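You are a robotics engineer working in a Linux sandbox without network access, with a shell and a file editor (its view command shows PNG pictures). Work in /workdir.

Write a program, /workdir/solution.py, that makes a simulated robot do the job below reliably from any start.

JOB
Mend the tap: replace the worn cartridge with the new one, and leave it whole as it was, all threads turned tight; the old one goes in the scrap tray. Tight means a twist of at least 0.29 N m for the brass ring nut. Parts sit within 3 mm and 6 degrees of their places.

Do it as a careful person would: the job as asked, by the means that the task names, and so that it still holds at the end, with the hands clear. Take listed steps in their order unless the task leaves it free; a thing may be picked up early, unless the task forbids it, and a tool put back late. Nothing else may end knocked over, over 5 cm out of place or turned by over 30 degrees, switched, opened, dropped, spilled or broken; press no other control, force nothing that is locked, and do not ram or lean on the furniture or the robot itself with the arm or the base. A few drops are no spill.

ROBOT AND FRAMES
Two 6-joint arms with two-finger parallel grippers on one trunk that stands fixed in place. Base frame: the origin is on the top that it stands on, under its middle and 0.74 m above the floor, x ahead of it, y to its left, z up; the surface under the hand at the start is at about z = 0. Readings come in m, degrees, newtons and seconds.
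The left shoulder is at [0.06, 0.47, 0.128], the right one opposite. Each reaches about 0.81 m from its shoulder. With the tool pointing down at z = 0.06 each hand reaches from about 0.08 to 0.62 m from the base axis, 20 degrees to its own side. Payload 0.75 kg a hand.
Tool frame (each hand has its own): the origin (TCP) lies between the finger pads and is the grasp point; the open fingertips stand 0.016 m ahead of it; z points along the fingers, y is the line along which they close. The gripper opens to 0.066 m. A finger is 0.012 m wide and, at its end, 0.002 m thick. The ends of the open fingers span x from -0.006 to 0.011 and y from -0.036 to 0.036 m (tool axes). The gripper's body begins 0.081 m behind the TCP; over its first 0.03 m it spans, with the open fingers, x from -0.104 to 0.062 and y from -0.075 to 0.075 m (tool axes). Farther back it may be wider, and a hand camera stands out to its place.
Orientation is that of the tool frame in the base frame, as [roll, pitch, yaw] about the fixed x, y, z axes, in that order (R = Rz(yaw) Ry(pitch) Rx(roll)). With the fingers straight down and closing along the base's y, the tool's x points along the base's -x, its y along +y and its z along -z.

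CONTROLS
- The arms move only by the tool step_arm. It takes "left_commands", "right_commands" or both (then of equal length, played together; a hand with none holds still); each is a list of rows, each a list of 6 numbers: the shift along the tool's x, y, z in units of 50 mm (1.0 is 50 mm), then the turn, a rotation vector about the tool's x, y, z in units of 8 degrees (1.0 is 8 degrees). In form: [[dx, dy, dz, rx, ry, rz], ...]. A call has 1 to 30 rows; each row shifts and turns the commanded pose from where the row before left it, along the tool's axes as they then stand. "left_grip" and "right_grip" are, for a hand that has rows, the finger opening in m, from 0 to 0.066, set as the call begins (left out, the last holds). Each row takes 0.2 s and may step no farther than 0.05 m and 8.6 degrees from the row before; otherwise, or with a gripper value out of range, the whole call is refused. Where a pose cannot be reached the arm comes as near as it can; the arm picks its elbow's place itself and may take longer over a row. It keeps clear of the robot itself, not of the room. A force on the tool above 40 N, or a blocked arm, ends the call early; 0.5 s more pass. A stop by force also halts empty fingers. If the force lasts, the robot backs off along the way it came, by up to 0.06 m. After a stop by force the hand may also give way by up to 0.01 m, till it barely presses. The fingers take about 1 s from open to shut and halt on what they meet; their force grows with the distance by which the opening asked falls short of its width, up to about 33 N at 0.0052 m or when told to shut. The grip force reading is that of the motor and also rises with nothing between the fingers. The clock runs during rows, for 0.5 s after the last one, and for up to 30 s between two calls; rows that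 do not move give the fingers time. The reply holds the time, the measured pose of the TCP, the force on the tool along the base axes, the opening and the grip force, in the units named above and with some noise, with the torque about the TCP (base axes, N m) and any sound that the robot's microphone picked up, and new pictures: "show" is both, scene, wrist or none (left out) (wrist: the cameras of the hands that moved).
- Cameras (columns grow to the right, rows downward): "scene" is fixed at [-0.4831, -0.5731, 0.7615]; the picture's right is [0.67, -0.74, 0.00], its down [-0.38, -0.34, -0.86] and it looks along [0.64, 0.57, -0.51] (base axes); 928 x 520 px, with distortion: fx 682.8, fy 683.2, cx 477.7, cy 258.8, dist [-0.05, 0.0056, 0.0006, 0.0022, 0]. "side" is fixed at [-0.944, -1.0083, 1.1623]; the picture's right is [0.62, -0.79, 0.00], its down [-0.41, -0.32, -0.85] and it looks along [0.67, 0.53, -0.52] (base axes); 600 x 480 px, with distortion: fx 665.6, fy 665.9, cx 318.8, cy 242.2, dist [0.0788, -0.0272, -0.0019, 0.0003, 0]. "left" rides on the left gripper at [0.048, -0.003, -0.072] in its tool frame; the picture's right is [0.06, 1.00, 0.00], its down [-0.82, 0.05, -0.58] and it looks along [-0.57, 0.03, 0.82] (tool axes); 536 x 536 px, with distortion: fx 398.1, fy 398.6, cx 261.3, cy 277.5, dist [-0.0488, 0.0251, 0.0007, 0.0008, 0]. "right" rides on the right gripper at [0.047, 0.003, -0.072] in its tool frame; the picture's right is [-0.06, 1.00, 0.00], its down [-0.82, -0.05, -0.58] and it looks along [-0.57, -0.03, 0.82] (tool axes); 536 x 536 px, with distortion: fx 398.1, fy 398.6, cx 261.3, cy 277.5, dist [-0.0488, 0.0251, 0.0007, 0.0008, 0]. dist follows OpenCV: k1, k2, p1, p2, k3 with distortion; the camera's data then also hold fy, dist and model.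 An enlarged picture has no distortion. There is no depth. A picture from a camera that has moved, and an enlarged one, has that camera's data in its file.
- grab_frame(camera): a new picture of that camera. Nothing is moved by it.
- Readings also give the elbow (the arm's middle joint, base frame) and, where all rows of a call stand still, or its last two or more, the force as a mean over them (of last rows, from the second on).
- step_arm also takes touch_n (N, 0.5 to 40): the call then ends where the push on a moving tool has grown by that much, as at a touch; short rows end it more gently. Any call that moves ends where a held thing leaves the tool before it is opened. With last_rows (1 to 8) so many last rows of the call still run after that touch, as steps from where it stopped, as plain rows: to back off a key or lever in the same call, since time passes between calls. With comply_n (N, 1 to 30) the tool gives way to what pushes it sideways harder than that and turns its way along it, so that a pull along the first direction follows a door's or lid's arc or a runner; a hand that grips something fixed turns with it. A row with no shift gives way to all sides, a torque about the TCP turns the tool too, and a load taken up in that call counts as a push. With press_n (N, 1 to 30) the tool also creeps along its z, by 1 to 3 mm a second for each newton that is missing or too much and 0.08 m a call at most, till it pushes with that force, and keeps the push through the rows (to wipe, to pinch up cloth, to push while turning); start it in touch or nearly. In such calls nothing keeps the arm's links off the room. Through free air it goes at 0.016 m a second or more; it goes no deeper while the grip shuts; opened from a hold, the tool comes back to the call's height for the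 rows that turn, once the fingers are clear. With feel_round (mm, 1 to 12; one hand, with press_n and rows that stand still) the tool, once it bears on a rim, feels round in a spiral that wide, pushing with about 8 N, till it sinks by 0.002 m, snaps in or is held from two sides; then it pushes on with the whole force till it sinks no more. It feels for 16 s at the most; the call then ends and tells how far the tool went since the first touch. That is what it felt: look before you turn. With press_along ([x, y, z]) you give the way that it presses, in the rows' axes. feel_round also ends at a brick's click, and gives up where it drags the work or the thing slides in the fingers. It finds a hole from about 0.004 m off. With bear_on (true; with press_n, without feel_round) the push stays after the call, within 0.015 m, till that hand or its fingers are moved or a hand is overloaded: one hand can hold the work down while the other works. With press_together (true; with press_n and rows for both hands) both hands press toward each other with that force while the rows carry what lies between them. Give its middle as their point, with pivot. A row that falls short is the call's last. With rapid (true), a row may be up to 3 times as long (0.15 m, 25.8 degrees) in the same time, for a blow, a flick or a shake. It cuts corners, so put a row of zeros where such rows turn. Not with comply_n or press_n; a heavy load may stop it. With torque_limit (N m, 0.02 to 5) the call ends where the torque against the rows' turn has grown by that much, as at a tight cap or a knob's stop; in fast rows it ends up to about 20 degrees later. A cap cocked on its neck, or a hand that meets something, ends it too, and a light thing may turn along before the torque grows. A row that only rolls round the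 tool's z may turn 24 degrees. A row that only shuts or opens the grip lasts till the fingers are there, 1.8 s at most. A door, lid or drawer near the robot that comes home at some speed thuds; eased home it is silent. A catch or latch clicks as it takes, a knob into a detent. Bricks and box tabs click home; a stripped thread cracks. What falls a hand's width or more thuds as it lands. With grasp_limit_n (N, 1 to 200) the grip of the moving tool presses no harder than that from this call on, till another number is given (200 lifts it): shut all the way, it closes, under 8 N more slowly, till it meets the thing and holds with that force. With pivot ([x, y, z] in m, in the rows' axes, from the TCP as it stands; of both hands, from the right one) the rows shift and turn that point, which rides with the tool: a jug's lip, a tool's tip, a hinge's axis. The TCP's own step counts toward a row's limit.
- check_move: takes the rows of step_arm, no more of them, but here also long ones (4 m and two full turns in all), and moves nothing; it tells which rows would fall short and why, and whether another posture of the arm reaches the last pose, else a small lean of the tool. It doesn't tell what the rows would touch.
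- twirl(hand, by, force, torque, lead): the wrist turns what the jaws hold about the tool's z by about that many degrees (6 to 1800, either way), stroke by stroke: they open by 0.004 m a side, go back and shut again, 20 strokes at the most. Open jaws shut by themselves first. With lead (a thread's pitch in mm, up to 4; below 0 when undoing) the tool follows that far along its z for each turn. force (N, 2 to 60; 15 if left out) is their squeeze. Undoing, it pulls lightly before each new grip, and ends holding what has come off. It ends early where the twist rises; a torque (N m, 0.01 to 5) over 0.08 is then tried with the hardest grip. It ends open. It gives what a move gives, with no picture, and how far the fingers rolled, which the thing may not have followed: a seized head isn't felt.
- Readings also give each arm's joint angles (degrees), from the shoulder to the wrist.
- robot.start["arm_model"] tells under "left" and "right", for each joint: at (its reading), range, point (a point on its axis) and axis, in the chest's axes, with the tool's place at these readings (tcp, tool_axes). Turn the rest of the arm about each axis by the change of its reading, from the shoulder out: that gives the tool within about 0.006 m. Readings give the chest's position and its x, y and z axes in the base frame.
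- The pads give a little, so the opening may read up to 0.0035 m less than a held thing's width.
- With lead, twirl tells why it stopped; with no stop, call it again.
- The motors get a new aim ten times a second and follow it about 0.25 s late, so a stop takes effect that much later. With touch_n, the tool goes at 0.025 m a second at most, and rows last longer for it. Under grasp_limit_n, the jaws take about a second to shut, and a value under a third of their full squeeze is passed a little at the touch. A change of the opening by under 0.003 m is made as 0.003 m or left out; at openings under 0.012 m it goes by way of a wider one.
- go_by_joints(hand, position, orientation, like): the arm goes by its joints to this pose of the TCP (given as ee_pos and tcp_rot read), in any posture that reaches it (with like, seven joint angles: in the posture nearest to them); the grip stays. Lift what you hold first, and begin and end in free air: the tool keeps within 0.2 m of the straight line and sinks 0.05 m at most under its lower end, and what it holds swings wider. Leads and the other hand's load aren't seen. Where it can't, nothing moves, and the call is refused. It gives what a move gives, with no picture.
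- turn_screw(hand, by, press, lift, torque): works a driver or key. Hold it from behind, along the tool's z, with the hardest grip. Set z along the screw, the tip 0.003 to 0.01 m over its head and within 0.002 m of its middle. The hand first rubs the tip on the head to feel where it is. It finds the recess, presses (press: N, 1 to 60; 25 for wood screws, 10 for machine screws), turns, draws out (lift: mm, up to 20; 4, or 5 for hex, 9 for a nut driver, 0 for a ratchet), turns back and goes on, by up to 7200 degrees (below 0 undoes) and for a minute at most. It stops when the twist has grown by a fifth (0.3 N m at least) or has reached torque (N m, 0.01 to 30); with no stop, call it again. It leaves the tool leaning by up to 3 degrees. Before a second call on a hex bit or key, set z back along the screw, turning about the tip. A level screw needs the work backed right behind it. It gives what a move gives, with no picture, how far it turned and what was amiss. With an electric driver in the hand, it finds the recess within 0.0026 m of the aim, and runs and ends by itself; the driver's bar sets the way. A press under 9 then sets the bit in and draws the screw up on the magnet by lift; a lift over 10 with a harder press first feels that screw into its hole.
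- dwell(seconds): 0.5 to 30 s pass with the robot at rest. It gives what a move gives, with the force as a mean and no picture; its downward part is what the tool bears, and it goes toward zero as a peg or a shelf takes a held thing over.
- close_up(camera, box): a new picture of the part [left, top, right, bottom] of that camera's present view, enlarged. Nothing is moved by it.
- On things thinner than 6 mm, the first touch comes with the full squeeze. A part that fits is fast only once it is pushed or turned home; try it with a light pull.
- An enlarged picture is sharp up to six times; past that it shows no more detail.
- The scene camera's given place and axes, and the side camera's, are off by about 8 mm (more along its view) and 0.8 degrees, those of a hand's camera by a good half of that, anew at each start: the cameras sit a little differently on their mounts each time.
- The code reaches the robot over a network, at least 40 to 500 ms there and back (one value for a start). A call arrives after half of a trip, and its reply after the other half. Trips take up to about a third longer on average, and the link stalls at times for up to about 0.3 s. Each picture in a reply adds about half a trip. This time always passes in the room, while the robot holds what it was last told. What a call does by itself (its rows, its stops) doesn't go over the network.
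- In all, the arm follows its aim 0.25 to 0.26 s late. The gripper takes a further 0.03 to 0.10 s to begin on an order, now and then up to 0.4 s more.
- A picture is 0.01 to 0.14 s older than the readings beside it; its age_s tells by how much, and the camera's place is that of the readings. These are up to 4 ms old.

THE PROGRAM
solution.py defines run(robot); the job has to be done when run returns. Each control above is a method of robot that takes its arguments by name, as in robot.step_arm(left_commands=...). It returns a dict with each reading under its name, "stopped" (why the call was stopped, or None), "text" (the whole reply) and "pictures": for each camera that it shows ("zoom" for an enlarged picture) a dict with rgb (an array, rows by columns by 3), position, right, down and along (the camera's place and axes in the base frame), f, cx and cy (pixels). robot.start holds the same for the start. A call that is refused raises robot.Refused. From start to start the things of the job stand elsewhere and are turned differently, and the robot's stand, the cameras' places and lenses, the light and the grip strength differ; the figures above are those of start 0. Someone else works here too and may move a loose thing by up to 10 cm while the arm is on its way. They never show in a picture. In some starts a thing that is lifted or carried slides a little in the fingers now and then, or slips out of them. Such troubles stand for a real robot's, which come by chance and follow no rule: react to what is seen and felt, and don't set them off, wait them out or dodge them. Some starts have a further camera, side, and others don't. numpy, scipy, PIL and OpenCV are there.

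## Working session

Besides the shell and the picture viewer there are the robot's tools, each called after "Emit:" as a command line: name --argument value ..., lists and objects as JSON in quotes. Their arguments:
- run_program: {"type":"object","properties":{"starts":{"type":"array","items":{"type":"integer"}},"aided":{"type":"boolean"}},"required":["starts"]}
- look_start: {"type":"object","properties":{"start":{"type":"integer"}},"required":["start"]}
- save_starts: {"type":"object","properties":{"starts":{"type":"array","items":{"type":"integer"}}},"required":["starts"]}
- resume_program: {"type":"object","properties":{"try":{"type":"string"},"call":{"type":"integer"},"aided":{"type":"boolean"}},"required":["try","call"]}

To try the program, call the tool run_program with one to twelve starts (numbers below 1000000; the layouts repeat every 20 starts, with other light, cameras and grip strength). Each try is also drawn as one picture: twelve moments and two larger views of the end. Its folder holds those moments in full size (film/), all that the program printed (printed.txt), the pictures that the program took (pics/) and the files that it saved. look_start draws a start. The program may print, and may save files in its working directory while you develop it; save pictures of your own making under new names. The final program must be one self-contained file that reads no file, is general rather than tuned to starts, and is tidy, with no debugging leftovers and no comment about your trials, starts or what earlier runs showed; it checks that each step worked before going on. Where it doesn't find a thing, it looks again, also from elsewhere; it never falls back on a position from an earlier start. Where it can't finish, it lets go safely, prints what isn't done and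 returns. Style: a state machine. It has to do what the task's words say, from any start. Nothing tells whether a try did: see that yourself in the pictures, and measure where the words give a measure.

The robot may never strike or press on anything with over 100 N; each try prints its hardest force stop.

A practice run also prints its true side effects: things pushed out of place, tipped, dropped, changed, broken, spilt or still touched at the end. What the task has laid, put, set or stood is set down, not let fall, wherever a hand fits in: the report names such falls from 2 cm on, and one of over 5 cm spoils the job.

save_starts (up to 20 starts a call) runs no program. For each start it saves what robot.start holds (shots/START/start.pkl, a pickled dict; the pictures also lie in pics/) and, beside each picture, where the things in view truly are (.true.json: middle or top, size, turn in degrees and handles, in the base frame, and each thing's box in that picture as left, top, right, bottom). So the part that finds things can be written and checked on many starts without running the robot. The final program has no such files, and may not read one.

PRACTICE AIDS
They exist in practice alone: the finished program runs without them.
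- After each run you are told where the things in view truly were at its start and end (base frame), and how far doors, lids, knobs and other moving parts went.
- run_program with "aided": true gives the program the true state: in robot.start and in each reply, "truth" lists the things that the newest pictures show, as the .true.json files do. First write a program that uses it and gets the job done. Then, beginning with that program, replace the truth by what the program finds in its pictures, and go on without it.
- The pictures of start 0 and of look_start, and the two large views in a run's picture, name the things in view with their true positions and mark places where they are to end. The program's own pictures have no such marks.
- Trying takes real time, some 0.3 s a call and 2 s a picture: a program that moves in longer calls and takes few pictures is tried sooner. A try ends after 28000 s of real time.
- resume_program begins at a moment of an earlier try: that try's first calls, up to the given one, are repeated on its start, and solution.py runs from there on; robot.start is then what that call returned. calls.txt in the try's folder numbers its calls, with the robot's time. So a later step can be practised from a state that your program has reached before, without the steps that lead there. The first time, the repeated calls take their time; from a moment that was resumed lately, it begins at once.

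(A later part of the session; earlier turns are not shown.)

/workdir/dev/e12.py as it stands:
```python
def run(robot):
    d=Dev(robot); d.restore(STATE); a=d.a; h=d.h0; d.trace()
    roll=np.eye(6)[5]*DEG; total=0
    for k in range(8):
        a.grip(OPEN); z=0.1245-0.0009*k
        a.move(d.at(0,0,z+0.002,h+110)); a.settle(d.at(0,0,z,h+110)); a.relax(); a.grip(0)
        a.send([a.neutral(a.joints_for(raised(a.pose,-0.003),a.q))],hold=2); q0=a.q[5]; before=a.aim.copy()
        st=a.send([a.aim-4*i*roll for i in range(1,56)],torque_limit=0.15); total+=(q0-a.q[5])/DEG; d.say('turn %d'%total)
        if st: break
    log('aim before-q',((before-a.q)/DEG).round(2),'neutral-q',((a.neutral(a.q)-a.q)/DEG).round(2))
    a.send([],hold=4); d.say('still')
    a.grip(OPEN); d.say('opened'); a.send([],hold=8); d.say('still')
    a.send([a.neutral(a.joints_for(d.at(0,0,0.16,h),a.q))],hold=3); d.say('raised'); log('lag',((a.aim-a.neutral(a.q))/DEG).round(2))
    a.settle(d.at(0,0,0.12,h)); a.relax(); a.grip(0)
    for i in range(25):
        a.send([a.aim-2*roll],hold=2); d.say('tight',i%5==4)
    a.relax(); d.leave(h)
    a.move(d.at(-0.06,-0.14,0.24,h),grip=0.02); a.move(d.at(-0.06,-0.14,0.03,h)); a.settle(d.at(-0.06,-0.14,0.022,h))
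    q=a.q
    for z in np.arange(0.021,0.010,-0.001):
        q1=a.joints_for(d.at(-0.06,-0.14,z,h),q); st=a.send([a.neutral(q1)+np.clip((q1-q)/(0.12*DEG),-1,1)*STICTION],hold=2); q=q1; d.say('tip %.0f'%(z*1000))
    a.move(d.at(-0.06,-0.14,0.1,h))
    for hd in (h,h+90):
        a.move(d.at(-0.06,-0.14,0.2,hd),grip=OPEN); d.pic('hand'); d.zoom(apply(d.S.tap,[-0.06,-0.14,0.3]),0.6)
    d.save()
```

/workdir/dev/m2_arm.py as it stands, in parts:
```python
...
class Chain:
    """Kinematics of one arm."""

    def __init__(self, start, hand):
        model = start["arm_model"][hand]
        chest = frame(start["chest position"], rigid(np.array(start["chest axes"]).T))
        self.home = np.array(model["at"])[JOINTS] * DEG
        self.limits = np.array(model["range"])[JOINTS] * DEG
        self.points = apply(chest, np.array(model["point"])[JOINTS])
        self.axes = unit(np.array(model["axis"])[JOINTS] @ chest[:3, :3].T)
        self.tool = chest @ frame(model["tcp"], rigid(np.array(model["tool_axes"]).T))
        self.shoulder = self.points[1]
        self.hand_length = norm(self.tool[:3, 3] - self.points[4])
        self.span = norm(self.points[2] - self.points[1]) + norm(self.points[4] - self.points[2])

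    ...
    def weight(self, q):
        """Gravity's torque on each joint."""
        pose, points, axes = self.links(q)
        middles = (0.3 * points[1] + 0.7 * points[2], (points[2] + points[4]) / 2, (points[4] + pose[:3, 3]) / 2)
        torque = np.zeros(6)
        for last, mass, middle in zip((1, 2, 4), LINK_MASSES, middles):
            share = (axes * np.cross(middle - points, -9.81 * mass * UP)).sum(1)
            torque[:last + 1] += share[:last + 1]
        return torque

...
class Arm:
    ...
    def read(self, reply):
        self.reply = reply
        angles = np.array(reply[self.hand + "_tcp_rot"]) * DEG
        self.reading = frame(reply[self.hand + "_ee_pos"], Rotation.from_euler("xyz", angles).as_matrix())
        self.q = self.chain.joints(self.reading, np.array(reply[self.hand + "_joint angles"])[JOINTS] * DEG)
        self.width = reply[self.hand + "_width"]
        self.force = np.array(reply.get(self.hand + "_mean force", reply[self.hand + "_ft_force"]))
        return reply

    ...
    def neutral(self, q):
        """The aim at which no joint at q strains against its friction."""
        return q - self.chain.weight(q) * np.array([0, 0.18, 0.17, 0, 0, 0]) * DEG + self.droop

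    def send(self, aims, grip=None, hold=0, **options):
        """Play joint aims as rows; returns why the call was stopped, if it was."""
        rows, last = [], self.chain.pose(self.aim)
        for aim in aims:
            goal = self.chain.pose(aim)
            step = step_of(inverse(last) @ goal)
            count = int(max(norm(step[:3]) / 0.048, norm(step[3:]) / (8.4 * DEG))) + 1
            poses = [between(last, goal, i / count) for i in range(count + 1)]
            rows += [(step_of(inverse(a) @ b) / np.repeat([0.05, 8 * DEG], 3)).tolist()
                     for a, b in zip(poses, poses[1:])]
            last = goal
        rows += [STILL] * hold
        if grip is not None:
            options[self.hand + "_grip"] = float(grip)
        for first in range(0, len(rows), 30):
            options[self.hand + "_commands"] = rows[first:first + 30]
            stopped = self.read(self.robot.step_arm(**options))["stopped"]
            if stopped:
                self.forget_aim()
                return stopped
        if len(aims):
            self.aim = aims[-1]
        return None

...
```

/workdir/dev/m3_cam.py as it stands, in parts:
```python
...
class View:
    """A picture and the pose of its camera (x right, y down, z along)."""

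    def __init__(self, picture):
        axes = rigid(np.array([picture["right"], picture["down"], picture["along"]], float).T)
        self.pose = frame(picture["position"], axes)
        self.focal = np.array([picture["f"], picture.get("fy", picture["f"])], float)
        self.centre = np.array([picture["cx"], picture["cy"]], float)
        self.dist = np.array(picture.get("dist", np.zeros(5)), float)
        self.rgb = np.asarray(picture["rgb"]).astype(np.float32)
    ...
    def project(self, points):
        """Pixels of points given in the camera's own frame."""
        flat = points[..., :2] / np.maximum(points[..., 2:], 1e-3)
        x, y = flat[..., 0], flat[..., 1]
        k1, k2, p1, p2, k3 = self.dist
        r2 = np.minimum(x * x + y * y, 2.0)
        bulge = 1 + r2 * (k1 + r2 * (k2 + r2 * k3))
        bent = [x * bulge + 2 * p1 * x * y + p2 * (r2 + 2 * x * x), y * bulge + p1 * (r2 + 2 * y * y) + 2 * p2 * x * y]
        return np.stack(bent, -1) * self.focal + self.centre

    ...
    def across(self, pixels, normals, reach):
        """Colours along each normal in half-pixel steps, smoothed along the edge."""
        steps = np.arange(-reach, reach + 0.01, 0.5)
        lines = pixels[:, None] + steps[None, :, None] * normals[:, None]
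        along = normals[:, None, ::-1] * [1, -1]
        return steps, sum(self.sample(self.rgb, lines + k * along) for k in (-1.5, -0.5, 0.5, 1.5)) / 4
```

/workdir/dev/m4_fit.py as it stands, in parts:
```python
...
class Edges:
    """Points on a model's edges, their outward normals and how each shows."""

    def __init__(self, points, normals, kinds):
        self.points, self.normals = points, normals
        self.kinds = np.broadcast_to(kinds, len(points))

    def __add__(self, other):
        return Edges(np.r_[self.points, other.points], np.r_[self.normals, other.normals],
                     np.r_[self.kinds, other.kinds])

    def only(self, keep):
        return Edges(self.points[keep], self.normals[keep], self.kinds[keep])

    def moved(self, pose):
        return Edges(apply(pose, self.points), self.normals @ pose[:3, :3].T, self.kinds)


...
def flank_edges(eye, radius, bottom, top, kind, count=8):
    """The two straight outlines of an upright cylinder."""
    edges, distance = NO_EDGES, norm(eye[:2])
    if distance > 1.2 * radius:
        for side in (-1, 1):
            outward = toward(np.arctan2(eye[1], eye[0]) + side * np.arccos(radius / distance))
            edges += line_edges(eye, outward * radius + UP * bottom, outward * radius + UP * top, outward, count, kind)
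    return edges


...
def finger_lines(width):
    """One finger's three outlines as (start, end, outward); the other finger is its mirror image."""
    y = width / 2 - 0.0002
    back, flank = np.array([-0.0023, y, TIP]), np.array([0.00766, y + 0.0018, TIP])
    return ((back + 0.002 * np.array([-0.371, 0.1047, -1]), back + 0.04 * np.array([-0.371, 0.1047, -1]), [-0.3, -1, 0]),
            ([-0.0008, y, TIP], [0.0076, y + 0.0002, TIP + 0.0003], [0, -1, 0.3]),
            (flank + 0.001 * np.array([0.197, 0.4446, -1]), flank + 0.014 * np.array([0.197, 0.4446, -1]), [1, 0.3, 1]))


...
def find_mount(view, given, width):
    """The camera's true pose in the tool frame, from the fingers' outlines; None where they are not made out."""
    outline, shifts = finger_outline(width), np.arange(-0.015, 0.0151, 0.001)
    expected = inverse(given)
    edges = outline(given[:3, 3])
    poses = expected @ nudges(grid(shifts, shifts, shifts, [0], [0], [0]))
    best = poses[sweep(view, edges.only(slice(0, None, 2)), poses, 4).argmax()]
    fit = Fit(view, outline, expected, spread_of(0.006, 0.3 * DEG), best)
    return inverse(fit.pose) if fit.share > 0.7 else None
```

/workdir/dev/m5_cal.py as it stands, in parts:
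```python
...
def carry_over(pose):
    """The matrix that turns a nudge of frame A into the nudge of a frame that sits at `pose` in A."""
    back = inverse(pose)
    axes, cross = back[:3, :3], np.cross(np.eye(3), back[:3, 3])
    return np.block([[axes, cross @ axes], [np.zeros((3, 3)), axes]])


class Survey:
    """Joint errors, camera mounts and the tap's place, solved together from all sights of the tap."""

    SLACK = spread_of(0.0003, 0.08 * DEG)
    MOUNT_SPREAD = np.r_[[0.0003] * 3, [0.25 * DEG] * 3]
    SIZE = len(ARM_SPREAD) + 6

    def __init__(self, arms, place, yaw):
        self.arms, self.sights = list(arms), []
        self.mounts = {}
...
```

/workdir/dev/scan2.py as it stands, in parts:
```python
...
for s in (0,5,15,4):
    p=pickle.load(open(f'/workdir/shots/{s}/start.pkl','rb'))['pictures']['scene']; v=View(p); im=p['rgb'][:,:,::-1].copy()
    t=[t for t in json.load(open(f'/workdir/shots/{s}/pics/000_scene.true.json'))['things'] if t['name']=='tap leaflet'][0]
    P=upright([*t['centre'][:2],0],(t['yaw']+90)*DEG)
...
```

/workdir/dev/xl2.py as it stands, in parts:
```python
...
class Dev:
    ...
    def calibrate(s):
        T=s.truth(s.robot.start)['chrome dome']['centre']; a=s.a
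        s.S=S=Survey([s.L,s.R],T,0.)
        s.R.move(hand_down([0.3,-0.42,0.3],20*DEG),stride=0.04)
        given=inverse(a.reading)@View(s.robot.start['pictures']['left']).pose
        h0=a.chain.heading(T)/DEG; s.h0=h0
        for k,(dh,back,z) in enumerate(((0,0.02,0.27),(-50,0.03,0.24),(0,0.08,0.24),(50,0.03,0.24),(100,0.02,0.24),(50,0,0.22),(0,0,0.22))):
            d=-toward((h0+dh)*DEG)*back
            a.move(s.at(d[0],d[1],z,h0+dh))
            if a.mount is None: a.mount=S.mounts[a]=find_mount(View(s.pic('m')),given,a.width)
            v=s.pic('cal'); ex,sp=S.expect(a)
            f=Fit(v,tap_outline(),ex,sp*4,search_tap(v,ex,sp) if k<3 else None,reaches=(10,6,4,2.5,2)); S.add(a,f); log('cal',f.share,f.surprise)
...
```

View /tmp/a.png

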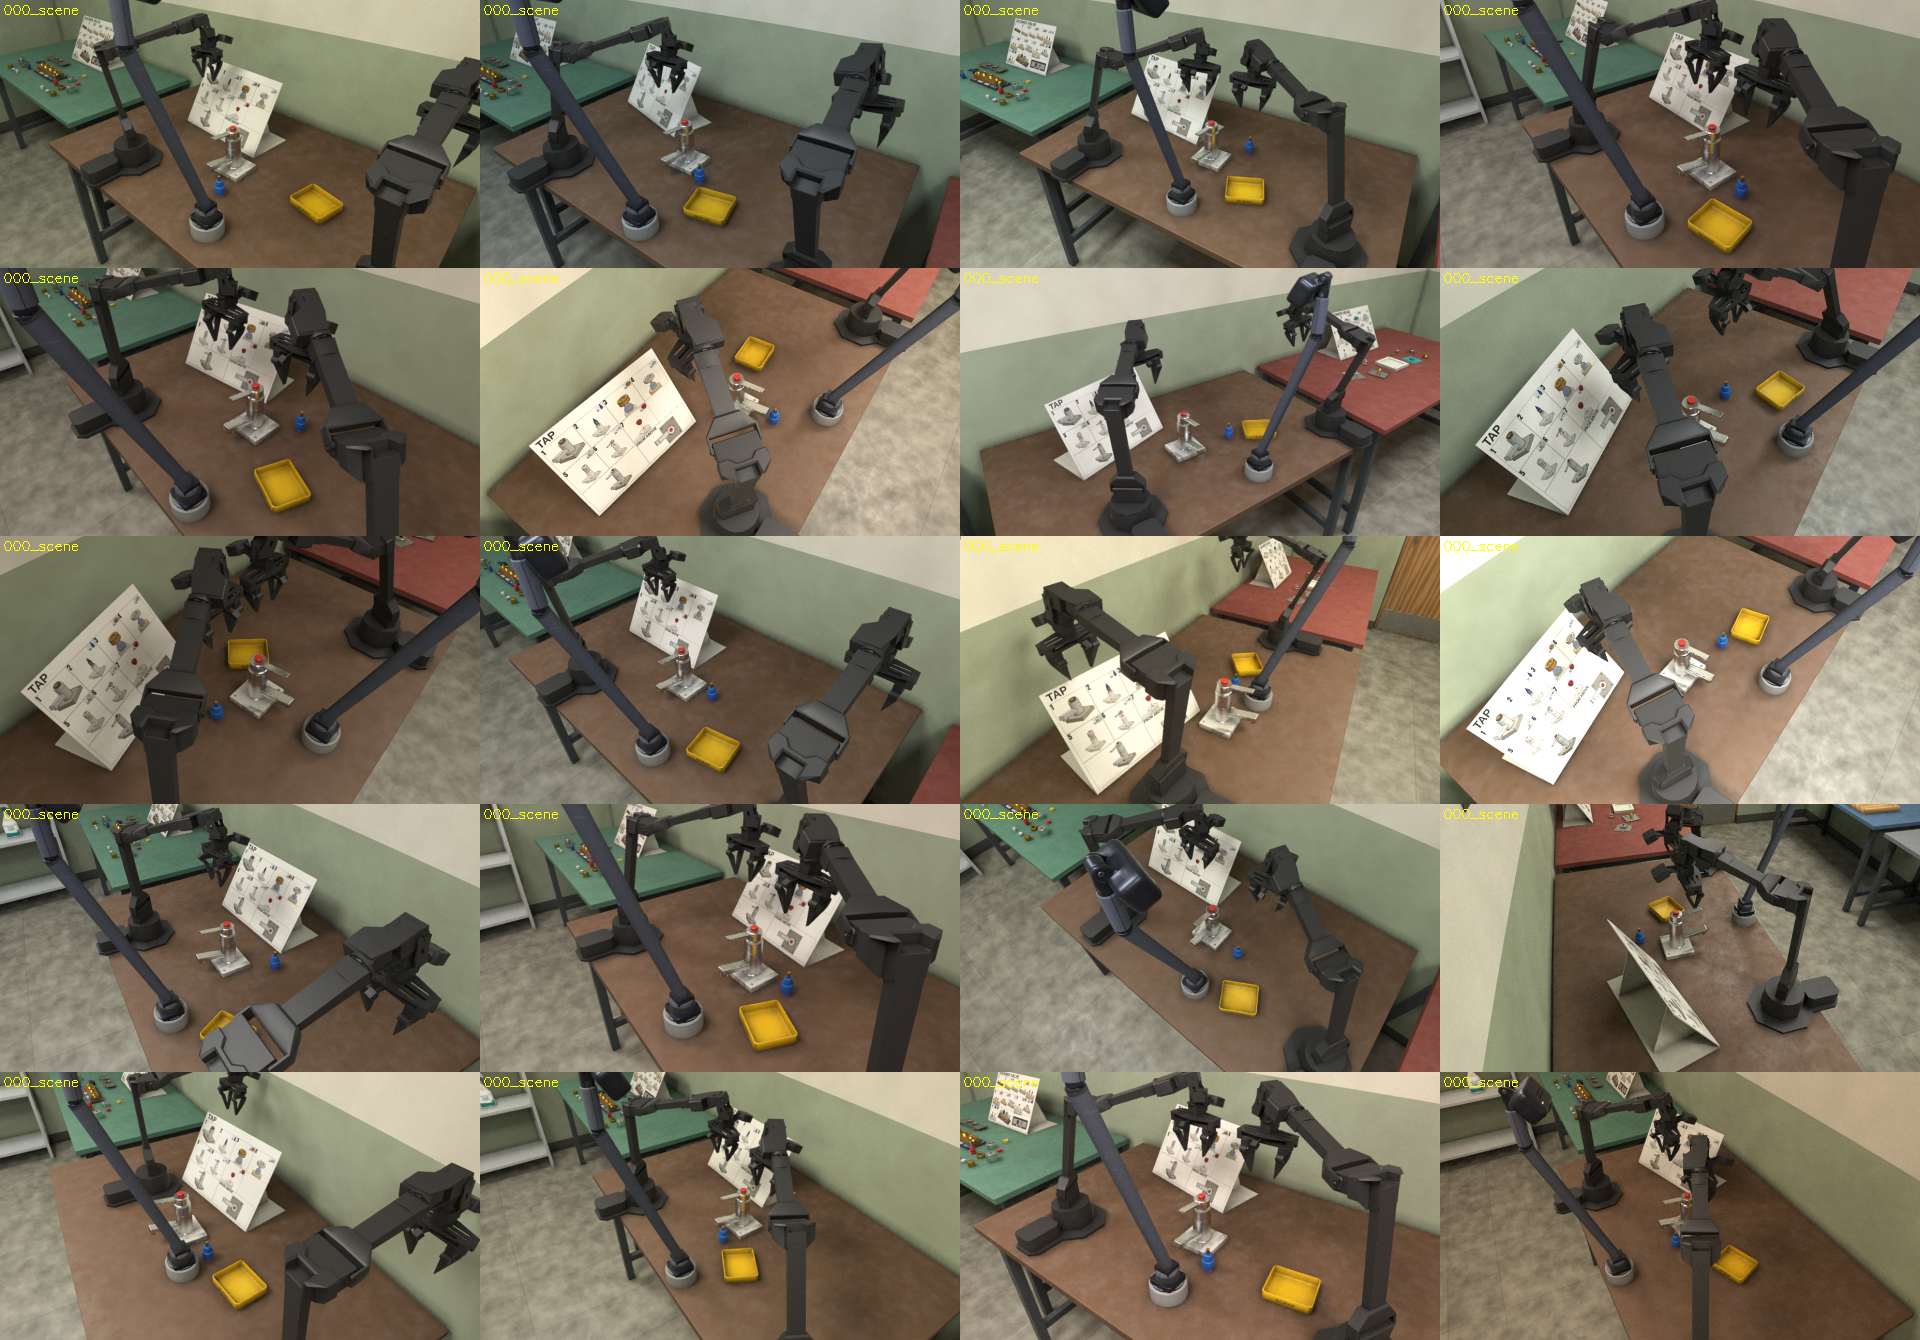

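```bash
cd /workdir && grep -E "^(push|over|relaxed|picked)" runs/011_start0/log.txt runs/013_start0/log.txt | cut -d: -f2- | awk '{$1=$1};1' | sed -E 's/ T \[[^]]*\]//; s/hd [-0-9.]+ //' | cut -c1-120; python3 -c "
import pickle,numpy as np
st=pickle.load(open('shots/0/start.pkl','rb')); m=st['arm_model']['left']
print(m['range']); print(np.round(m['axis'],2).tolist()); print(np.round(m['point'],3).tolist()); print([k for k in st]); print({k:v for k,v in st['pictures']['left'].items() if k!='rgb'})"
```

```text
picked t526 [-131.9 -60.6 54.9] tilt [0.1 0. ] F [ 0. 0.7 -0.4] w 22.6 g 33.2
over t534 [ -0.1 -0.4 174.8] tilt [-0. 0.2] F [1.1 0.2 2.3] w 22.6 g 33.4
push 172 t536 [ 0.2 -0.7 172. ] tilt [ 0. -0.1] F [ 2.4 -3.8 1.2] w 22.6 g 32.7
push 169 t537 [ 0.1 -0.3 169. ] tilt [ 0.1 -0.1] F [ 0.1 -0.5 1.2] w 22.6 g 32.5
push 166 t538 [ -0.3 -0.2 166.2] tilt [0. 0.] F [ 0.3 -0.4 2. ] w 22.6 g 32.8
push 163 t540 [ 0.1 -0.1 163. ] tilt [0.1 0. ] F [ 0. -0. 2.3] w 22.6 g 33.1
push 160 t541 [ -0. -0.3 161.7] tilt [0.1 0. ] F [ 0.2 -0.5 8.8] w 22.6 g 32.9
push 157 t542 [ 0.3 -0.1 160.1] tilt [ 0.2 -0.1] F [ 0.4 -0.1 10.9] w 22.6 g 33.1
push 154 t543 [ 0.4 -0.3 157.9] tilt [ 0.3 -0.3] F [ 0. 0.8 11.5] w 22.6 g 33.4
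push 151 t545 [ 0.4 -0.4 156.5] tilt [ 0.4 -0.3] F [-0.9 1.3 14.7] w 22.6 g 33.3
push 148 t546 [ 0.7 -1.2 155. ] tilt [ 0.6 -0.7] F [ 0. 0.2 16.3] w 22.6 g 32.9
push 145 t547 [ 0.8 -1.2 153.3] tilt [ 0.6 -0.8] F [-0.8 1.4 16.7] w 22.6 g 33.2
push 142 t548 [ 0.8 -1. 151.4] tilt [ 0.7 -0.9] F [-1.9 1.9 17. ] w 22.6 g 33.1
push 139 t550 [ 0.9 -1.2 148.5] tilt [ 0.7 -0.8] F [-1.6 2.5 17.2] w 22.6 g 33.1
push 136 t551 [ 0.6 -1.2 146. ] tilt [ 0.7 -0.8] F [-1.7 2.3 16.7] w 22.6 g 32.7
push 133 t552 [ 0.6 -1. 141.9] tilt [ 0.6 -0.7] F [-2.6 4.1 16.9] w 22.6 g 33.0
push 130 t554 [ 0.5 -0.7 139.5] tilt [ 0.7 -0.8] F [-2.1 3.2 17.4] w 22.6 g 32.9
push 127 t555 [ 0.6 -1. 137.8] tilt [ 0.6 -0.7] F [-3.5 5.4 21.7] w 22.6 g 33.1
push 124 t556 [ 0.7 -1.2 137.3] tilt [ 0.7 -0.9] F [-4.7 6.9 26.5] w 22.6 g 32.6
push 121 t557 [ 0.9 -1.4 135.9] tilt [ 1. -1.2] F [-3.9 6.2 27.3] w 22.6 g 33.3
relaxed t558 [ 0.9 -1.5 135.6] tilt [ 1. -1.2] F [-0.6 2. -2.9] w 22.6 g 33.1
picked t595 [-183.7 134. 19.9] tilt [-0.1 0.1] F [-0.4 1.6 -0.4] w 48.1 g 32.1
over t611 [ 1.2 -0.9 145.3] tilt [ 0.2 -0.4] F [ 2.4 -3.9 0.5] w 48.1 g 33.4
push 143 t613 [ -1.1 -0. 142.5] tilt [ 0. -0.1] F [ 0.4 -0.5 0.8] w 48.1 g 32.5
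push 141 t614 [ -1.1 -0. 142. ] tilt [-0. 0.] F [-0.8 1.4 3.7] w 48.1 g 32.8
push 139 t616 [ -0.5 -0.6 141.9] tilt [ 0.1 -0.1] F [-0.6 1.1 6.4] w 48.1 g 32.7
push 137 t617 [ -0.4 -0.9 141.5] tilt [ 0.2 -0.2] F [-0.2 0.3 7.2] w 48.1 g 33.3
push 135 t618 [ 1.4 -2.4 139.6] tilt [ 0.6 -0.5] F [ 1.3 -0.7 6.7] w 48.1 g 32.5
push 133 t620 [ 1.9 -3.1 138.4] tilt [ 0.7 -0.8] F [ 2.4 -2.8 7.9] w 48.1 g 33.1
push 131 t621 [ 1.6 -2.5 133.7] tilt [ 0.5 -0.4] F [ 2.4 -3.2 2.5] w 48.1 g 32.8
push 129 t622 [ 1.7 -2.4 131.3] tilt [ 0.4 -0.3] F [ 2.1 -2.9 2.4] w 48.1 g 33.0
push 127 t623 [ 1.4 -2.2 129.8] tilt [ 0.4 -0.3] F [ 2. -2.5 4.6] w 48.1 g 32.3
push 125 t625 [ 1.1 -1.1 126.3] tilt [ 0.3 -0.1] F [ 2. -1.9 4.5] w 48.1 g 32.5
push 123 t626 [ 1.1 -1.1 126.3] tilt [ 0.3 -0.1] F [ 1.1 -0.6 11.9] w 48.1 g 32.8
relaxed t627 [ 1.2 -1.1 126.3] tilt [ 0.2 -0.2] F [ 1.9 -3.3 1.6] w 48.1 g 33.1
picked t880 [-117.4 134.3 18.1] tilt [-0.1 -0.1] F [ 0.5 -1.9 -0.7] w 40.8 g 33.3
over t888 [ 0.2 0.4 161.7] tilt [ 0. -0.1] F [ 0.5 -0.5 2.3] w 40.8 g 32.7
push 159 t890 [ 0.1 0.2 159.5] tilt [-0. -0.] F [ 0.6 -0.5 2.3] w 40.8 g 33.2
push 156 t892 [ 0.3 0.2 156.4] tilt [ 0. -0.1] F [ 0.6 -0.6 2.7] w 40.8 g 32.5
push 153 t893 [ 0.9 -0.7 155.1] tilt [ 0.2 -0.3] F [ 1. -1.6 5.1] w 40.8 g 32.6
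push 150 t894 [ 1.5 -1.4 151.3] tilt [ 0.3 -0.4] F [ 2.2 -2.3 3.9] w 40.8 g 33.0
push 147 t896 [ 1.4 -1.3 148.8] tilt [ 0.4 -0.5] F [ 2.5 -2.8 3.6] w 40.8 g 32.6
push 144 t897 [ 1.5 -1.5 145.2] tilt [ 0.4 -0.5] F [ 2.2 -3. 3.3] w 40.8 g 33.0
push 141 t898 [ 1.3 -1.6 143. ] tilt [ 0.4 -0.4] F [ 2.3 -2.6 3.4] w 40.8 g 32.6
push 138 t900 [ 1.5 -1.5 140.5] tilt [ 0.4 -0.4] F [ 2.4 -2.9 6.1] w 40.8 g 32.8
push 135 t901 [ 1.5 -1.6 140. ] tilt [ 0.5 -0.6] F [ 1.8 -1.3 13.6] w 40.8 g 32.6
relaxed t902 [ 1.4 -1.6 140.1] tilt [ 0.5 -0.6] F [-1.1 1.4 -1.3] w 40.8 g 32.1
picked t918 [ -0.3 133.3 32.5] tilt [-0. 0.1] F [ 1.3 -1.4 -0.4] w 53.0 g 33.3
over t927 [ 0.1 0.4 175.5] tilt [-0.1 0. ] F [-0.3 -1. 1.5] w 53.0 g 32.7
push 172 t929 [ -0.1 0.8 172.3] tilt [0. 0.] F [ 0.8 -1.7 1.8] w 53.0 g 32.4
push 169 t930 [ 0.3 0.6 169.4] tilt [ 0.1 -0.1] F [ 0.5 -0.7 1.9] w 53.0 g 32.4
push 166 t931 [ 0.1 0.7 166.8] tilt [ 0.1 -0.1] F [ 0.8 -0.7 2. ] w 53.0 g 33.0
push 163 t933 [ 0.7 -0.2 163.9] tilt [ 0.2 -0.2] F [ 0.5 -0.6 2.2] w 53.0 g 32.7
push 160 t934 [ 0.5 0.3 160.5] tilt [ 0.2 -0.2] F [ 0.5 -0.7 2.4] w 53.0 g 32.5
push 157 t935 [ 0.4 0.7 157.4] tilt [ 0.2 -0.2] F [ 0.2 -0.7 2.1] w 53.0 g 33.1
push 154 t936 [ 0.1 0.8 154.4] tilt [ 0.2 -0.2] F [-0. -0.4 3.9] w 53.0 g 32.9
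push 151 t938 [ 0.3 0.6 151.3] tilt [ 0.2 -0.1] F [-0. -0.1 2.8] w 53.0 g 32.6
push 148 t939 [ 0.2 0.9 148.3] tilt [ 0.2 -0.1] F [ 0.2 -0.5 2.2] w 53.0 g 32.7
push 145 t940 [ -0.1 1.2 145.1] tilt [ 0.2 -0.1] F [ 0.5 -0.8 2.1] w 53.0 g 32.5
push 142 t942 [ 0.1 0.7 142.2] tilt [0.1 0. ] F [0.1 0.2 3. ] w 53.0 g 33.0
push 139 t943 [ -0.1 1. 139.2] tilt [ 0.2 -0.1] F [ 0.6 -0.5 2.3] w 53.0 g 32.9
push 136 t944 [ 0.2 1.1 136.4] tilt [ 0.2 -0.1] F [ 0.7 -0.5 2.5] w 53.0 g 32.9
push 133 t945 [ -0.1 0.7 134.6] tilt [ 0.2 -0.2] F [ 0.1 -0.5 5.8] w 53.0 g 32.7
push 130 t946 [ -0.1 0.9 134. ] tilt [ 0.3 -0.3] F [-1.3 1.3 13.6] w 53.0 g 33.0
push 127 t948 [ -0.2 0.9 134. ] tilt [ 0.5 -0.5] F [-2.3 2.1 16.7] w 53.0 g 32.5
push 124 t949 [ -0.2 0.6 133.2] tilt [ 0.6 -0.8] F [-2.9 3.7 19.5] w 53.0 g 33.3
push 121 t950 [ 0.1 0.1 132. ] tilt [ 0.7 -0.9] F [-3.5 4.6 21.1] w 53.0 g 32.9
push 118 t952 [ 0.5 -0.2 130.5] tilt [ 1. -1.2] F [-2.8 4.2 22.2] w 53.0 g 32.3
push 115 t953 [ 0.1 -0. 128.1] tilt [ 1. -1.4] F [-2.4 3.4 23.3] w 53.0 g 32.7 ['heard: snap']
push 112 t954 [ 0.5 -0.6 126.9] tilt [ 1.1 -1.4] F [-3.4 4.4 24.1] w 53.0 g 33.0
relaxed t955 [ 0.6 -0.7 126.5] tilt [ 1.2 -1.5] F [ 2.7 -3.1 -1.3] w 53.0 g 32.9
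picked t984 [ -1. 226.9 24.1] tilt [ 0.2 -0.2] F [-1.6 0.7 0.3] w 47.3 g 32.6
over t994 [ 0.1 0.5 186.8] tilt [-0.2 0. ] F [ 0.5 -1.3 -2.4] w 47.3 g 32.8
push 184 t996 [ 0.7 0.6 183.5] tilt [ 0.2 -0.1] F [ 2.2 -2.8 0.9] w 47.3 g 32.8
push 182 t997 [ 0.1 -0.1 182.7] tilt [ 0.1 -0.2] F [ 1.4 -1.9 0.8] w 47.3 g 32.9
push 180 t998 [ -0.3 0.7 180. ] tilt [-0. -0.1] F [ 1.2 -2.3 1.3] w 47.3 g 32.8
push 178 t1000 [ -0.3 0.5 177.9] tilt [-0. -0.2] F [ 1.3 -2.3 1.2] w 47.3 g 32.8
push 176 t1001 [ -0.1 0.2 177.3] tilt [ 0.1 -0.4] F [ 0.4 -0.8 1.5] w 47.3 g 33.3
push 174 t1002 [ -0.2 0.3 175.2] tilt [ 0.1 -0.4] F [ 0.7 -1.6 1.1] w 47.3 g 32.9
push 172 t1004 [ 0. 0.4 173.7] tilt [ 0. -0.4] F [ 0.8 -1.5 1.3] w 47.3 g 33.0
push 170 t1005 [ -0.2 0.4 172. ] tilt [ 0.1 -0.5] F [ 0.1 -0.4 1.2] w 47.3 g 32.8
push 168 t1006 [ -0.4 0.4 170.9] tilt [ 0. -0.4] F [ 0.2 -0.9 1.4] w 47.3 g 33.0
push 166 t1007 [ -0.3 0.4 167.7] tilt [ 0. -0.4] F [ 0.2 -1.2 1.4] w 47.3 g 32.7
push 164 t1009 [ -0.2 0.4 165.5] tilt [ 0. -0.4] F [-0. -0.7 1.5] w 47.3 g 32.7
push 162 t1010 [ -0. 0.2 165.2] tilt [ 0. -0.4] F [-0.1 -1.9 9. ] w 47.3 g 32.5
push 160 t1011 [ -0.1 0.2 165.3] tilt [ 0.2 -0.6] F [-0.9 -0.6 11.9] w 47.3 g 33.0
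push 158 t1012 [ -0.2 0.2 165.2] tilt [ 0.3 -0.8] F [-1.1 0.4 14.3] w 47.3 g 32.9
push 156 t1014 [ -0.2 0.1 165.1] tilt [ 0.4 -1.1] F [-1.9 1. 16.1] w 47.3 g 32.7
push 154 t1015 [ -0.4 0.2 165. ] tilt [ 0.7 -1.3] F [-2.1 2.4 18.2] w 47.3 g 32.9
push 152 t1016 [ -0.4 0.4 163.5] tilt [ 0.7 -1.2] F [-2.9 3.4 19.2] w 47.3 g 33.2 ['heard: snap']
push 150 t1018 [ -0. 0.3 162.3] tilt [ 0.8 -1.4] F [-2.6 3.2 21.4] w 47.3 g 31.8
push 148 t1019 [ -0.1 0.2 161.5] tilt [ 0.9 -1.4] F [-3.5 4. 22.2] w 47.3 g 32.5
push 146 t1020 [ 0.3 0.5 160.3] tilt [ 0.9 -1.5] F [-3.6 4.5 24.3] w 47.3 g 33.3
push 144 t1021 [ 0.4 0.5 159.8] tilt [ 0.9 -1.6] F [-4.8 5.7 23.8] w 47.3 g 33.1
push 142 t1023 [ 0.5 0.4 158.8] tilt [ 0.9 -1.6] F [-5.1 6.2 25.4] w 47.3 g 33.0
relaxed t1024 [ 0.7 0.4 158.3] tilt [ 1. -1.7] F [ 0.8 -3.7 1.8] w 47.3 g 32.7
picked t1052 [-65.2 134.8 26. ] tilt [-0.1 -0.1] F [ 0.8 -0.6 -0.6] w 20.3 g 33.0
over t1060 [ -0.3 -0.1 197.2] tilt [-0.1 -0.1] F [ 3.3 -3.7 2. ] w 20.3 g 32.5
push 196 t1062 [ 0.3 -0.2 195.9] tilt [ 0. -0.2] F [ 0.8 -2.4 2.2] w 20.3 g 32.8
push 194 t1063 [ 0.2 -0.1 195.7] tilt [ 0.1 -0.1] F [ 1.2 -1.9 2.2] w 20.3 g 32.7
push 192 t1065 [ -0.2 0.4 192.9] tilt [ 0. -0.] F [ 1.5 -2.1 2.3] w 20.3 g 33.0
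push 190 t1066 [ -0.2 0.1 191.9] tilt [ 0.1 -0.1] F [ 1.2 -1.8 2.2] w 20.3 g 33.3
push 188 t1067 [ -0.3 0.2 190.1] tilt [ 0.1 -0.1] F [ 0.9 -1.6 1.9] w 20.3 g 33.3
push 186 t1068 [ 0.1 0.2 188.3] tilt [ 0.1 -0.3] F [ 0.9 -1.5 2.2] w 20.3 g 33.3
push 184 t1070 [ 0.3 -0. 187.2] tilt [ 0.2 -0.3] F [ 1.1 -2.2 7.7] w 20.3 g 33.3
push 182 t1071 [ 0.2 -0. 187.2] tilt [ 0.4 -0.6] F [ 1. -1.9 10.7] w 20.3 g 33.0
push 180 t1072 [ 0.1 0.1 187.1] tilt [ 0.5 -0.7] F [ 0.5 -0.8 12.4] w 20.3 g 33.2
push 178 t1074 [ -0.1 0.4 186. ] tilt [ 0.6 -0.9] F [-0.1 -0.4 13.5] w 20.3 g 32.6 ['heard: snap']
push 176 t1075 [ -0.1 0.5 186. ] tilt [ 0.7 -1. ] F [ 0.1 0.3 15.9] w 20.3 g 32.7
push 174 t1076 [ -0. 0.5 186.1] tilt [ 0.9 -1.3] F [-0.3 1.2 17.9] w 20.3 g 33.3
push 172 t1077 [ -0. 0.5 186. ] tilt [ 1.1 -1.5] F [-1.2 2.1 20.8] w 20.3 g 32.8
push 170 t1078 [ -0. 0.5 186. ] tilt [ 1.2 -1.7] F [-2. 3.4 23.5] w 20.3 g 33.2
push 168 t1080 [ 0.1 0. 184.7] tilt [ 1.2 -1.8] F [-2.3 2.8 24.3] w 20.3 g 33.7
push 166 t1081 [ 0.4 -0.2 183.8] tilt [ 1.4 -2. ] F [-1.9 1.9 25. ] w 20.3 g 32.6
relaxed t1082 [ 0.4 -0.3 183.6] tilt [ 1.5 -2. ] F [ 2.4 -4.1 0. ] w 20.3 g 32.9
[[-175.0, 175.0], [-104.0, 70.0], [0.0, 0.0], [2.0, 178.0], [-175.0, 175.0], [-105.0, 126.0], [-175.0, 175.0]]
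[[0.0, 0.0, -1.0], [0.38, 0.92, 0.0], [0.0, 0.0, 0.0], [0.38, 0.92, 0.0], [-0.91, 0.38, -0.19], [0.38, 0.92, -0.0], [0.01, -0.0, 1.0]]
[[0.06, 0.47, -0.048], [0.06, 0.47, 0.0], [0.06, 0.47, 0.0], [0.08, 0.462, 0.305], [0.262, 0.386, 0.343], [0.352, 0.349, 0.362], [0.351, 0.349, 0.258]]
['stopped', 'text', 'time', 'left_ee_pos', 'left_tcp_rot', 'left_ft_force', 'left_torque', 'left_width', 'left_gripper_force', 'left_joint angles', 'left_elbow', 'right_ee_pos', 'right_tcp_rot', 'right_ft_force', 'right_torque', 'right_width', 'right_gripper_force', 'right_joint angles', 'right_elbow', 'chest position', 'chest axes', 'pictures', 'arm_model']
{'position': array([0.3034, 0.3474, 0.3627]), 'right': array([-0.0584,  0.9983,  0.0037]), 'down': array([0.8242, 0.0461, 0.5645]), 'along': array([ 0.5634,  0.036 , -0.8254]), 'f': 398.1, 'cx': 261.3, 'cy': 277.5, 'fy': 398.6, 'dist': array([-0.0488,  0.0251,  0.0007,  0.0008,  0.    ]), 'model': 'radial', 'age_s': 0.104}
```

```bash
mkdir -p /workdir/src && cd /workdir/src && cat > a_geo.py <<'EOF'
"""Mend the tap: strip it, scrap the worn cartridge, fit the new one and build it up again.

Each arm is calibrated against the tap with its hand camera. Things are located by fitting their outlines to the
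pictures, contacts are made by feel, and a state machine (`Mender`) strings the steps together.
"""

import cv2
import numpy as np
from scipy.optimize import least_squares
from scipy.spatial.transform import Rotation

DEG = np.pi / 180
UP = np.array([0.0, 0.0, 1.0])


class Trouble(Exception):
    """A step did not work."""


# ---------------------------------------------------------------- poses (4 x 4 matrices)

def unit(v):
    return v / (np.linalg.norm(v, axis=-1, keepdims=True) + 1e-15)


def norm(v):
    return float(np.linalg.norm(v))


def turn(rotvec):
    return Rotation.from_rotvec(rotvec).as_matrix()


def turn_of(matrix):
    return Rotation.from_matrix(matrix).as_rotvec()


def wrap(angle):
    return (angle + np.pi) % (2 * np.pi) - np.pi


def frame(position=(0, 0, 0), axes=None):
    pose = np.eye(4)
    pose[:3, 3] = position
    if axes is not None:
        pose[:3, :3] = axes
    return pose


def inverse(pose):
    return frame(-pose[:3, :3].T @ pose[:3, 3], pose[:3, :3].T)


def apply(pose, points):
    return np.asarray(points) @ pose[:3, :3].T + pose[:3, 3]


def nudge(step):
    """The pose of a shift step[:3] and a rotation vector step[3:]."""
    return frame(step[:3], turn(step[3:]))


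def step_of(pose):
    return np.r_[pose[:3, 3], turn_of(pose[:3, :3])]


def raised(pose, height):
    return frame(UP * height) @ pose


def at_height(pose, height):
    return raised(pose, height - pose[2, 3])


def upright(position, yaw=0.0):
    return frame(position, turn(UP * yaw))


def yaw_of(pose):
    return np.arctan2(pose[1, 0], pose[0, 0])


def apart(one, other):
    """The level distance between two poses."""
    return norm(one[:2, 3] - other[:2, 3])


def hand_down(position, heading, lean=0.0):
    """Tool pose with the camera looking toward `heading`, the fingers leaning that way by `lean`."""
    return frame(position, turn(UP * heading) @ turn([0, np.pi - lean, 0]))


def heading_of(tool):
    return np.arctan2(-tool[0, 1], tool[1, 1])


def toward(heading):
    return np.array([np.cos(heading), np.sin(heading), 0.0])


def lean_of(pose):
    return np.arccos(min(1.0, abs(pose[2, 2])))


def between(start, end, share):
    swing = turn_of(end[:3, :3] @ start[:3, :3].T)
    return frame(start[:3, 3] + share * (end[:3, 3] - start[:3, 3]), turn(swing * share) @ start[:3, :3])


def rigid(matrix):
    left, _, right = np.linalg.svd(matrix)
    return left @ right


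def jacobian(function, point, steps):
    base = function(point)
    return np.array([(function(point + step) - base) / norm(step) for step in np.diag(steps)]).T


def grid(*ranges):
    return np.stack(np.meshgrid(*ranges, indexing="ij"), -1).reshape(-1, len(ranges))


def span(reach, stride):
    """Evenly spaced values from -reach to reach, with 0 among them."""
    count = int(np.ceil(reach / stride - 1e-6))
    return np.linspace(-reach, reach, 2 * count + 1)


def nudges(x=(0,), y=(0,), z=(0,), roll=(0,), pitch=(0,), yaw=(0,)):
    """The poses of all combinations of the given shifts and turns."""
    steps = grid(x, y, z, roll, pitch, yaw).astype(float)
    poses = np.tile(np.eye(4), (len(steps), 1, 1))
    poses[:, :3, 3], poses[:, :3, :3] = steps[:, :3], turn(steps[:, 3:])
    return poses


def spread_of(shift, angle):
    """The covariance of a nudge."""
    return np.diag(np.r_[np.broadcast_to(shift, 3), np.broadcast_to(angle, 3)] ** 2)


EOF
cat > b_cam.py <<'EOF'
# ---------------------------------------------------------------- pictures

# How an edge shows: the colour weights that fall from inside to outside; ANY is any change of colour.
PALE, RED, BLUE, YELLOW, DARK, ANY = range(6)
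CONTRAST = np.array([[0, 0, 1], [1, -1, 0], [-0.7, 0, 0.7], [0.5, 0.3, -0.8], [-1, 0, 0], [0, 0, 0]])


class View:
    """A picture and the pose of its camera (x right, y down, z along)."""

    def __init__(self, picture):
        axes = rigid(np.array([picture["right"], picture["down"], picture["along"]], float).T)
        self.pose = frame(picture["position"], axes)
        self.focal = np.array([picture["f"], picture.get("fy", picture["f"])], float)
        self.centre = np.array([picture["cx"], picture["cy"]], float)
        self.dist = np.array(picture.get("dist", np.zeros(5)), float)
        self.rgb = np.asarray(picture["rgb"]).astype(np.float32)
        self.size = np.array(self.rgb.shape[1::-1])
        self.hidden = np.zeros(self.rgb.shape[:2], np.float32)
        self.blurs = {}

    def blurred(self, width):
        if width not in self.blurs:
            self.blurs[width] = cv2.GaussianBlur(self.rgb, (0, 0), width)
        return self.blurs[width]

    def project(self, points):
        """Pixels of points given in the camera's own frame."""
        flat = points[..., :2] / np.maximum(points[..., 2:], 1e-3)
        x, y = flat[..., 0], flat[..., 1]
        k1, k2, p1, p2, k3 = self.dist
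        r2 = np.minimum(x * x + y * y, 2.0)
        bulge = 1 + r2 * (k1 + r2 * (k2 + r2 * k3))
        bent = [x * bulge + 2 * p1 * x * y + p2 * (r2 + 2 * x * x), y * bulge + p1 * (r2 + 2 * y * y) + 2 * p2 * x * y]
        return np.stack(bent, -1) * self.focal + self.centre

    def pixels(self, points):
        return self.project(apply(inverse(self.pose), points))

    def scale(self, point):
        """Pixels per metre at a point of the base frame."""
        return self.focal[0] / max(apply(inverse(self.pose), point)[2], 0.03)

    def on_level(self, pixel, height):
        """The point at that height which shows at the pixel."""
        matrix = np.array([[self.focal[0], 0, self.centre[0]], [0, self.focal[1], self.centre[1]], [0, 0, 1]])
        flat = cv2.undistortPoints(np.array(pixel, float).reshape(1, 1, 2), matrix, self.dist).ravel()
        ray, eye = self.pose[:3, :3] @ np.r_[flat, 1], self.pose[:3, 3]
        return eye + ray * (height - eye[2]) / min(ray[2], -1e-3)

    @staticmethod
    def sample(image, pixels):
        rows = np.clip(pixels, -9, 9999).reshape(-1, pixels.shape[-2], 2).astype(np.float32)
        values = np.concatenate([cv2.remap(image, part[..., 0], part[..., 1], cv2.INTER_LINEAR,
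                                           borderMode=cv2.BORDER_REPLICATE)
                                 for part in np.array_split(rows, len(rows) // 30000 + 1)])
        return values.reshape(pixels.shape[:-1] + image.shape[2:])

    def shows(self, pixels, margin=3):
        inside = ((pixels > margin) & (pixels < self.size - 1 - margin)).all(-1)
        return inside & (self.sample(self.hidden, pixels) < 0.5)

    def across(self, pixels, normals, reach):
        """Colours along each normal in half-pixel steps, smoothed along the edge."""
        steps = np.arange(-reach, reach + 0.01, 0.5)
        lines = pixels[:, None] + steps[None, :, None] * normals[:, None]
        along = normals[:, None, ::-1] * [1, -1]
        return steps, sum(self.sample(self.rgb, lines + k * along) for k in (-1.5, -0.5, 0.5, 1.5)) / 4

    def blobs(self, colour, height, width):
        """Points at that height where a patch of the colour shows, about `width` across."""
        r, g, b = self.blurred(0.8).transpose(2, 0, 1)
        mask = {RED: r - np.maximum(g, b) > 0.5 * (r + 20), BLUE: b - r > 0.35 * (b + 20),
                YELLOW: (np.minimum(r, g) - b > 0.55 * (g + 20)) & (g > 0.55 * r)}[colour]
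        _, _, stats, middles = cv2.connectedComponentsWithStats(mask.astype(np.uint8))
        points = [(self.on_level(middle, height), area) for middle, area in zip(middles[1:], stats[1:, 4]) if area > 15]
        return [point for point, area in points if 0.4 < np.sqrt(area) / (width * self.scale(point)) < 1.7]


# ---------------------------------------------------------------- outlines

class Edges:
    """Points on a model's edges, their outward normals and how each shows."""

    def __init__(self, points, normals, kinds):
        self.points, self.normals = points, normals
        self.kinds = np.broadcast_to(kinds, len(points))

    def __len__(self):
        return len(self.points)

    def __add__(self, other):
        return Edges(np.r_[self.points, other.points], np.r_[self.normals, other.normals],
                     np.r_[self.kinds, other.kinds])

    def only(self, keep):
        return Edges(self.points[keep], self.normals[keep], self.kinds[keep])

    def moved(self, pose):
        return Edges(apply(pose, self.points), self.normals @ pose[:3, :3].T, self.kinds)


NO_EDGES = Edges(np.zeros((0, 3)), np.zeros((0, 3)), ANY)


def line_edges(eye, start, end, outward, count, kind, rounding=0.0):
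    start, end = np.array(start, float), np.array(end, float)
    normal = unit(np.cross(end - start, eye - start))
    normal *= np.sign(normal @ outward)
    points = start + np.linspace(0, 1, count)[:, None] * (end - start) + rounding * normal
    return Edges(points, np.tile(normal, (count, 1)), kind)


def circle_edges(eye, radius, height, kind, count=48):
    angles = np.arange(count) * 2 * np.pi / count
    outward = np.c_[np.cos(angles), np.sin(angles), 0 * angles]
    points = outward * radius + UP * height
    normals = unit(np.cross(np.cross(UP, outward), eye - points))
    return Edges(points, normals * np.sign((normals * outward).sum(1))[:, None], kind)


def flank_edges(eye, radius, bottom, top, kind, count=6):
    """The two straight outlines of an upright cylinder."""
    edges, distance = NO_EDGES, norm(eye[:2])
    if distance > 1.2 * radius:
        for side in (-1, 1):
            outward = toward(np.arctan2(eye[1], eye[0]) + side * np.arccos(radius / distance))
            edges += line_edges(eye, outward * radius + UP * bottom, outward * radius + UP * top, outward, count, kind)
    return edges


def slab_edges(eye, size, corner, kind, rounding=0.002):
    """The outline of a slab on the table; `size` is its half length, half width and height."""
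    edges = NO_EDGES
    for axis, side in ((0, 1), (0, -1), (1, 1), (1, -1)):
        outward, along = side * np.eye(3)[axis], np.eye(3)[1 - axis] * (size[1 - axis] - corner)
        beyond = eye @ outward > size[axis]
        middle = outward * (size[axis] - rounding) + UP * (rounding if beyond else size[2] - rounding)
        edges += line_edges(eye, middle - along, middle + along, outward, 28, kind, rounding)
    return edges


def behind_cylinder(points, eye, radius, bottom, top):
    ray = eye - points
    a = (ray[:, :2] ** 2).sum(1) + 1e-12
    b = (points[:, :2] * ray[:, :2]).sum(1)
    room = b * b - a * ((points[:, :2] ** 2).sum(1) - radius ** 2)
    root = np.sqrt(np.maximum(room, 0))
    ends = (np.array([[bottom], [top]]) - points[:, 2]) / (ray[:, 2] + 1e-12)
    first = np.maximum(np.maximum((-b - root) / a, ends.min(0)), 0)
    last = np.minimum(np.minimum((-b + root) / a, ends.max(0)), 1)
    return (room > 0) & (last > first)


def behind_box(points, eye, low, high):
    ends = (np.array([low, high])[:, None] - points) / (eye - points + 1e-12)
    return np.minimum(ends.max(0).min(1), 1) > np.maximum(ends.min(0).max(1), 0)


def contrast(inner, outer, kinds):
    """How strongly edges of these kinds show between two colours; the edges run along the last axis but one."""
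    change = inner - outer
    strength = np.where(kinds == ANY, np.linalg.norm(change, axis=-1) / 1.7, (change * CONTRAST[kinds]).sum(-1))
    return strength / ((inner + outer).mean(-1) / 2 + 40)


def nearest_edges(view, edges, reach):
    """Where each edge point (camera frame) is seen: the strongest step within reach, nearer ones preferred."""
    pixels = view.project(edges.points)
    normals = unit(view.project(edges.points + 1e-4 * edges.normals) - pixels)
    steps, colours = view.across(pixels, normals, reach + 1)
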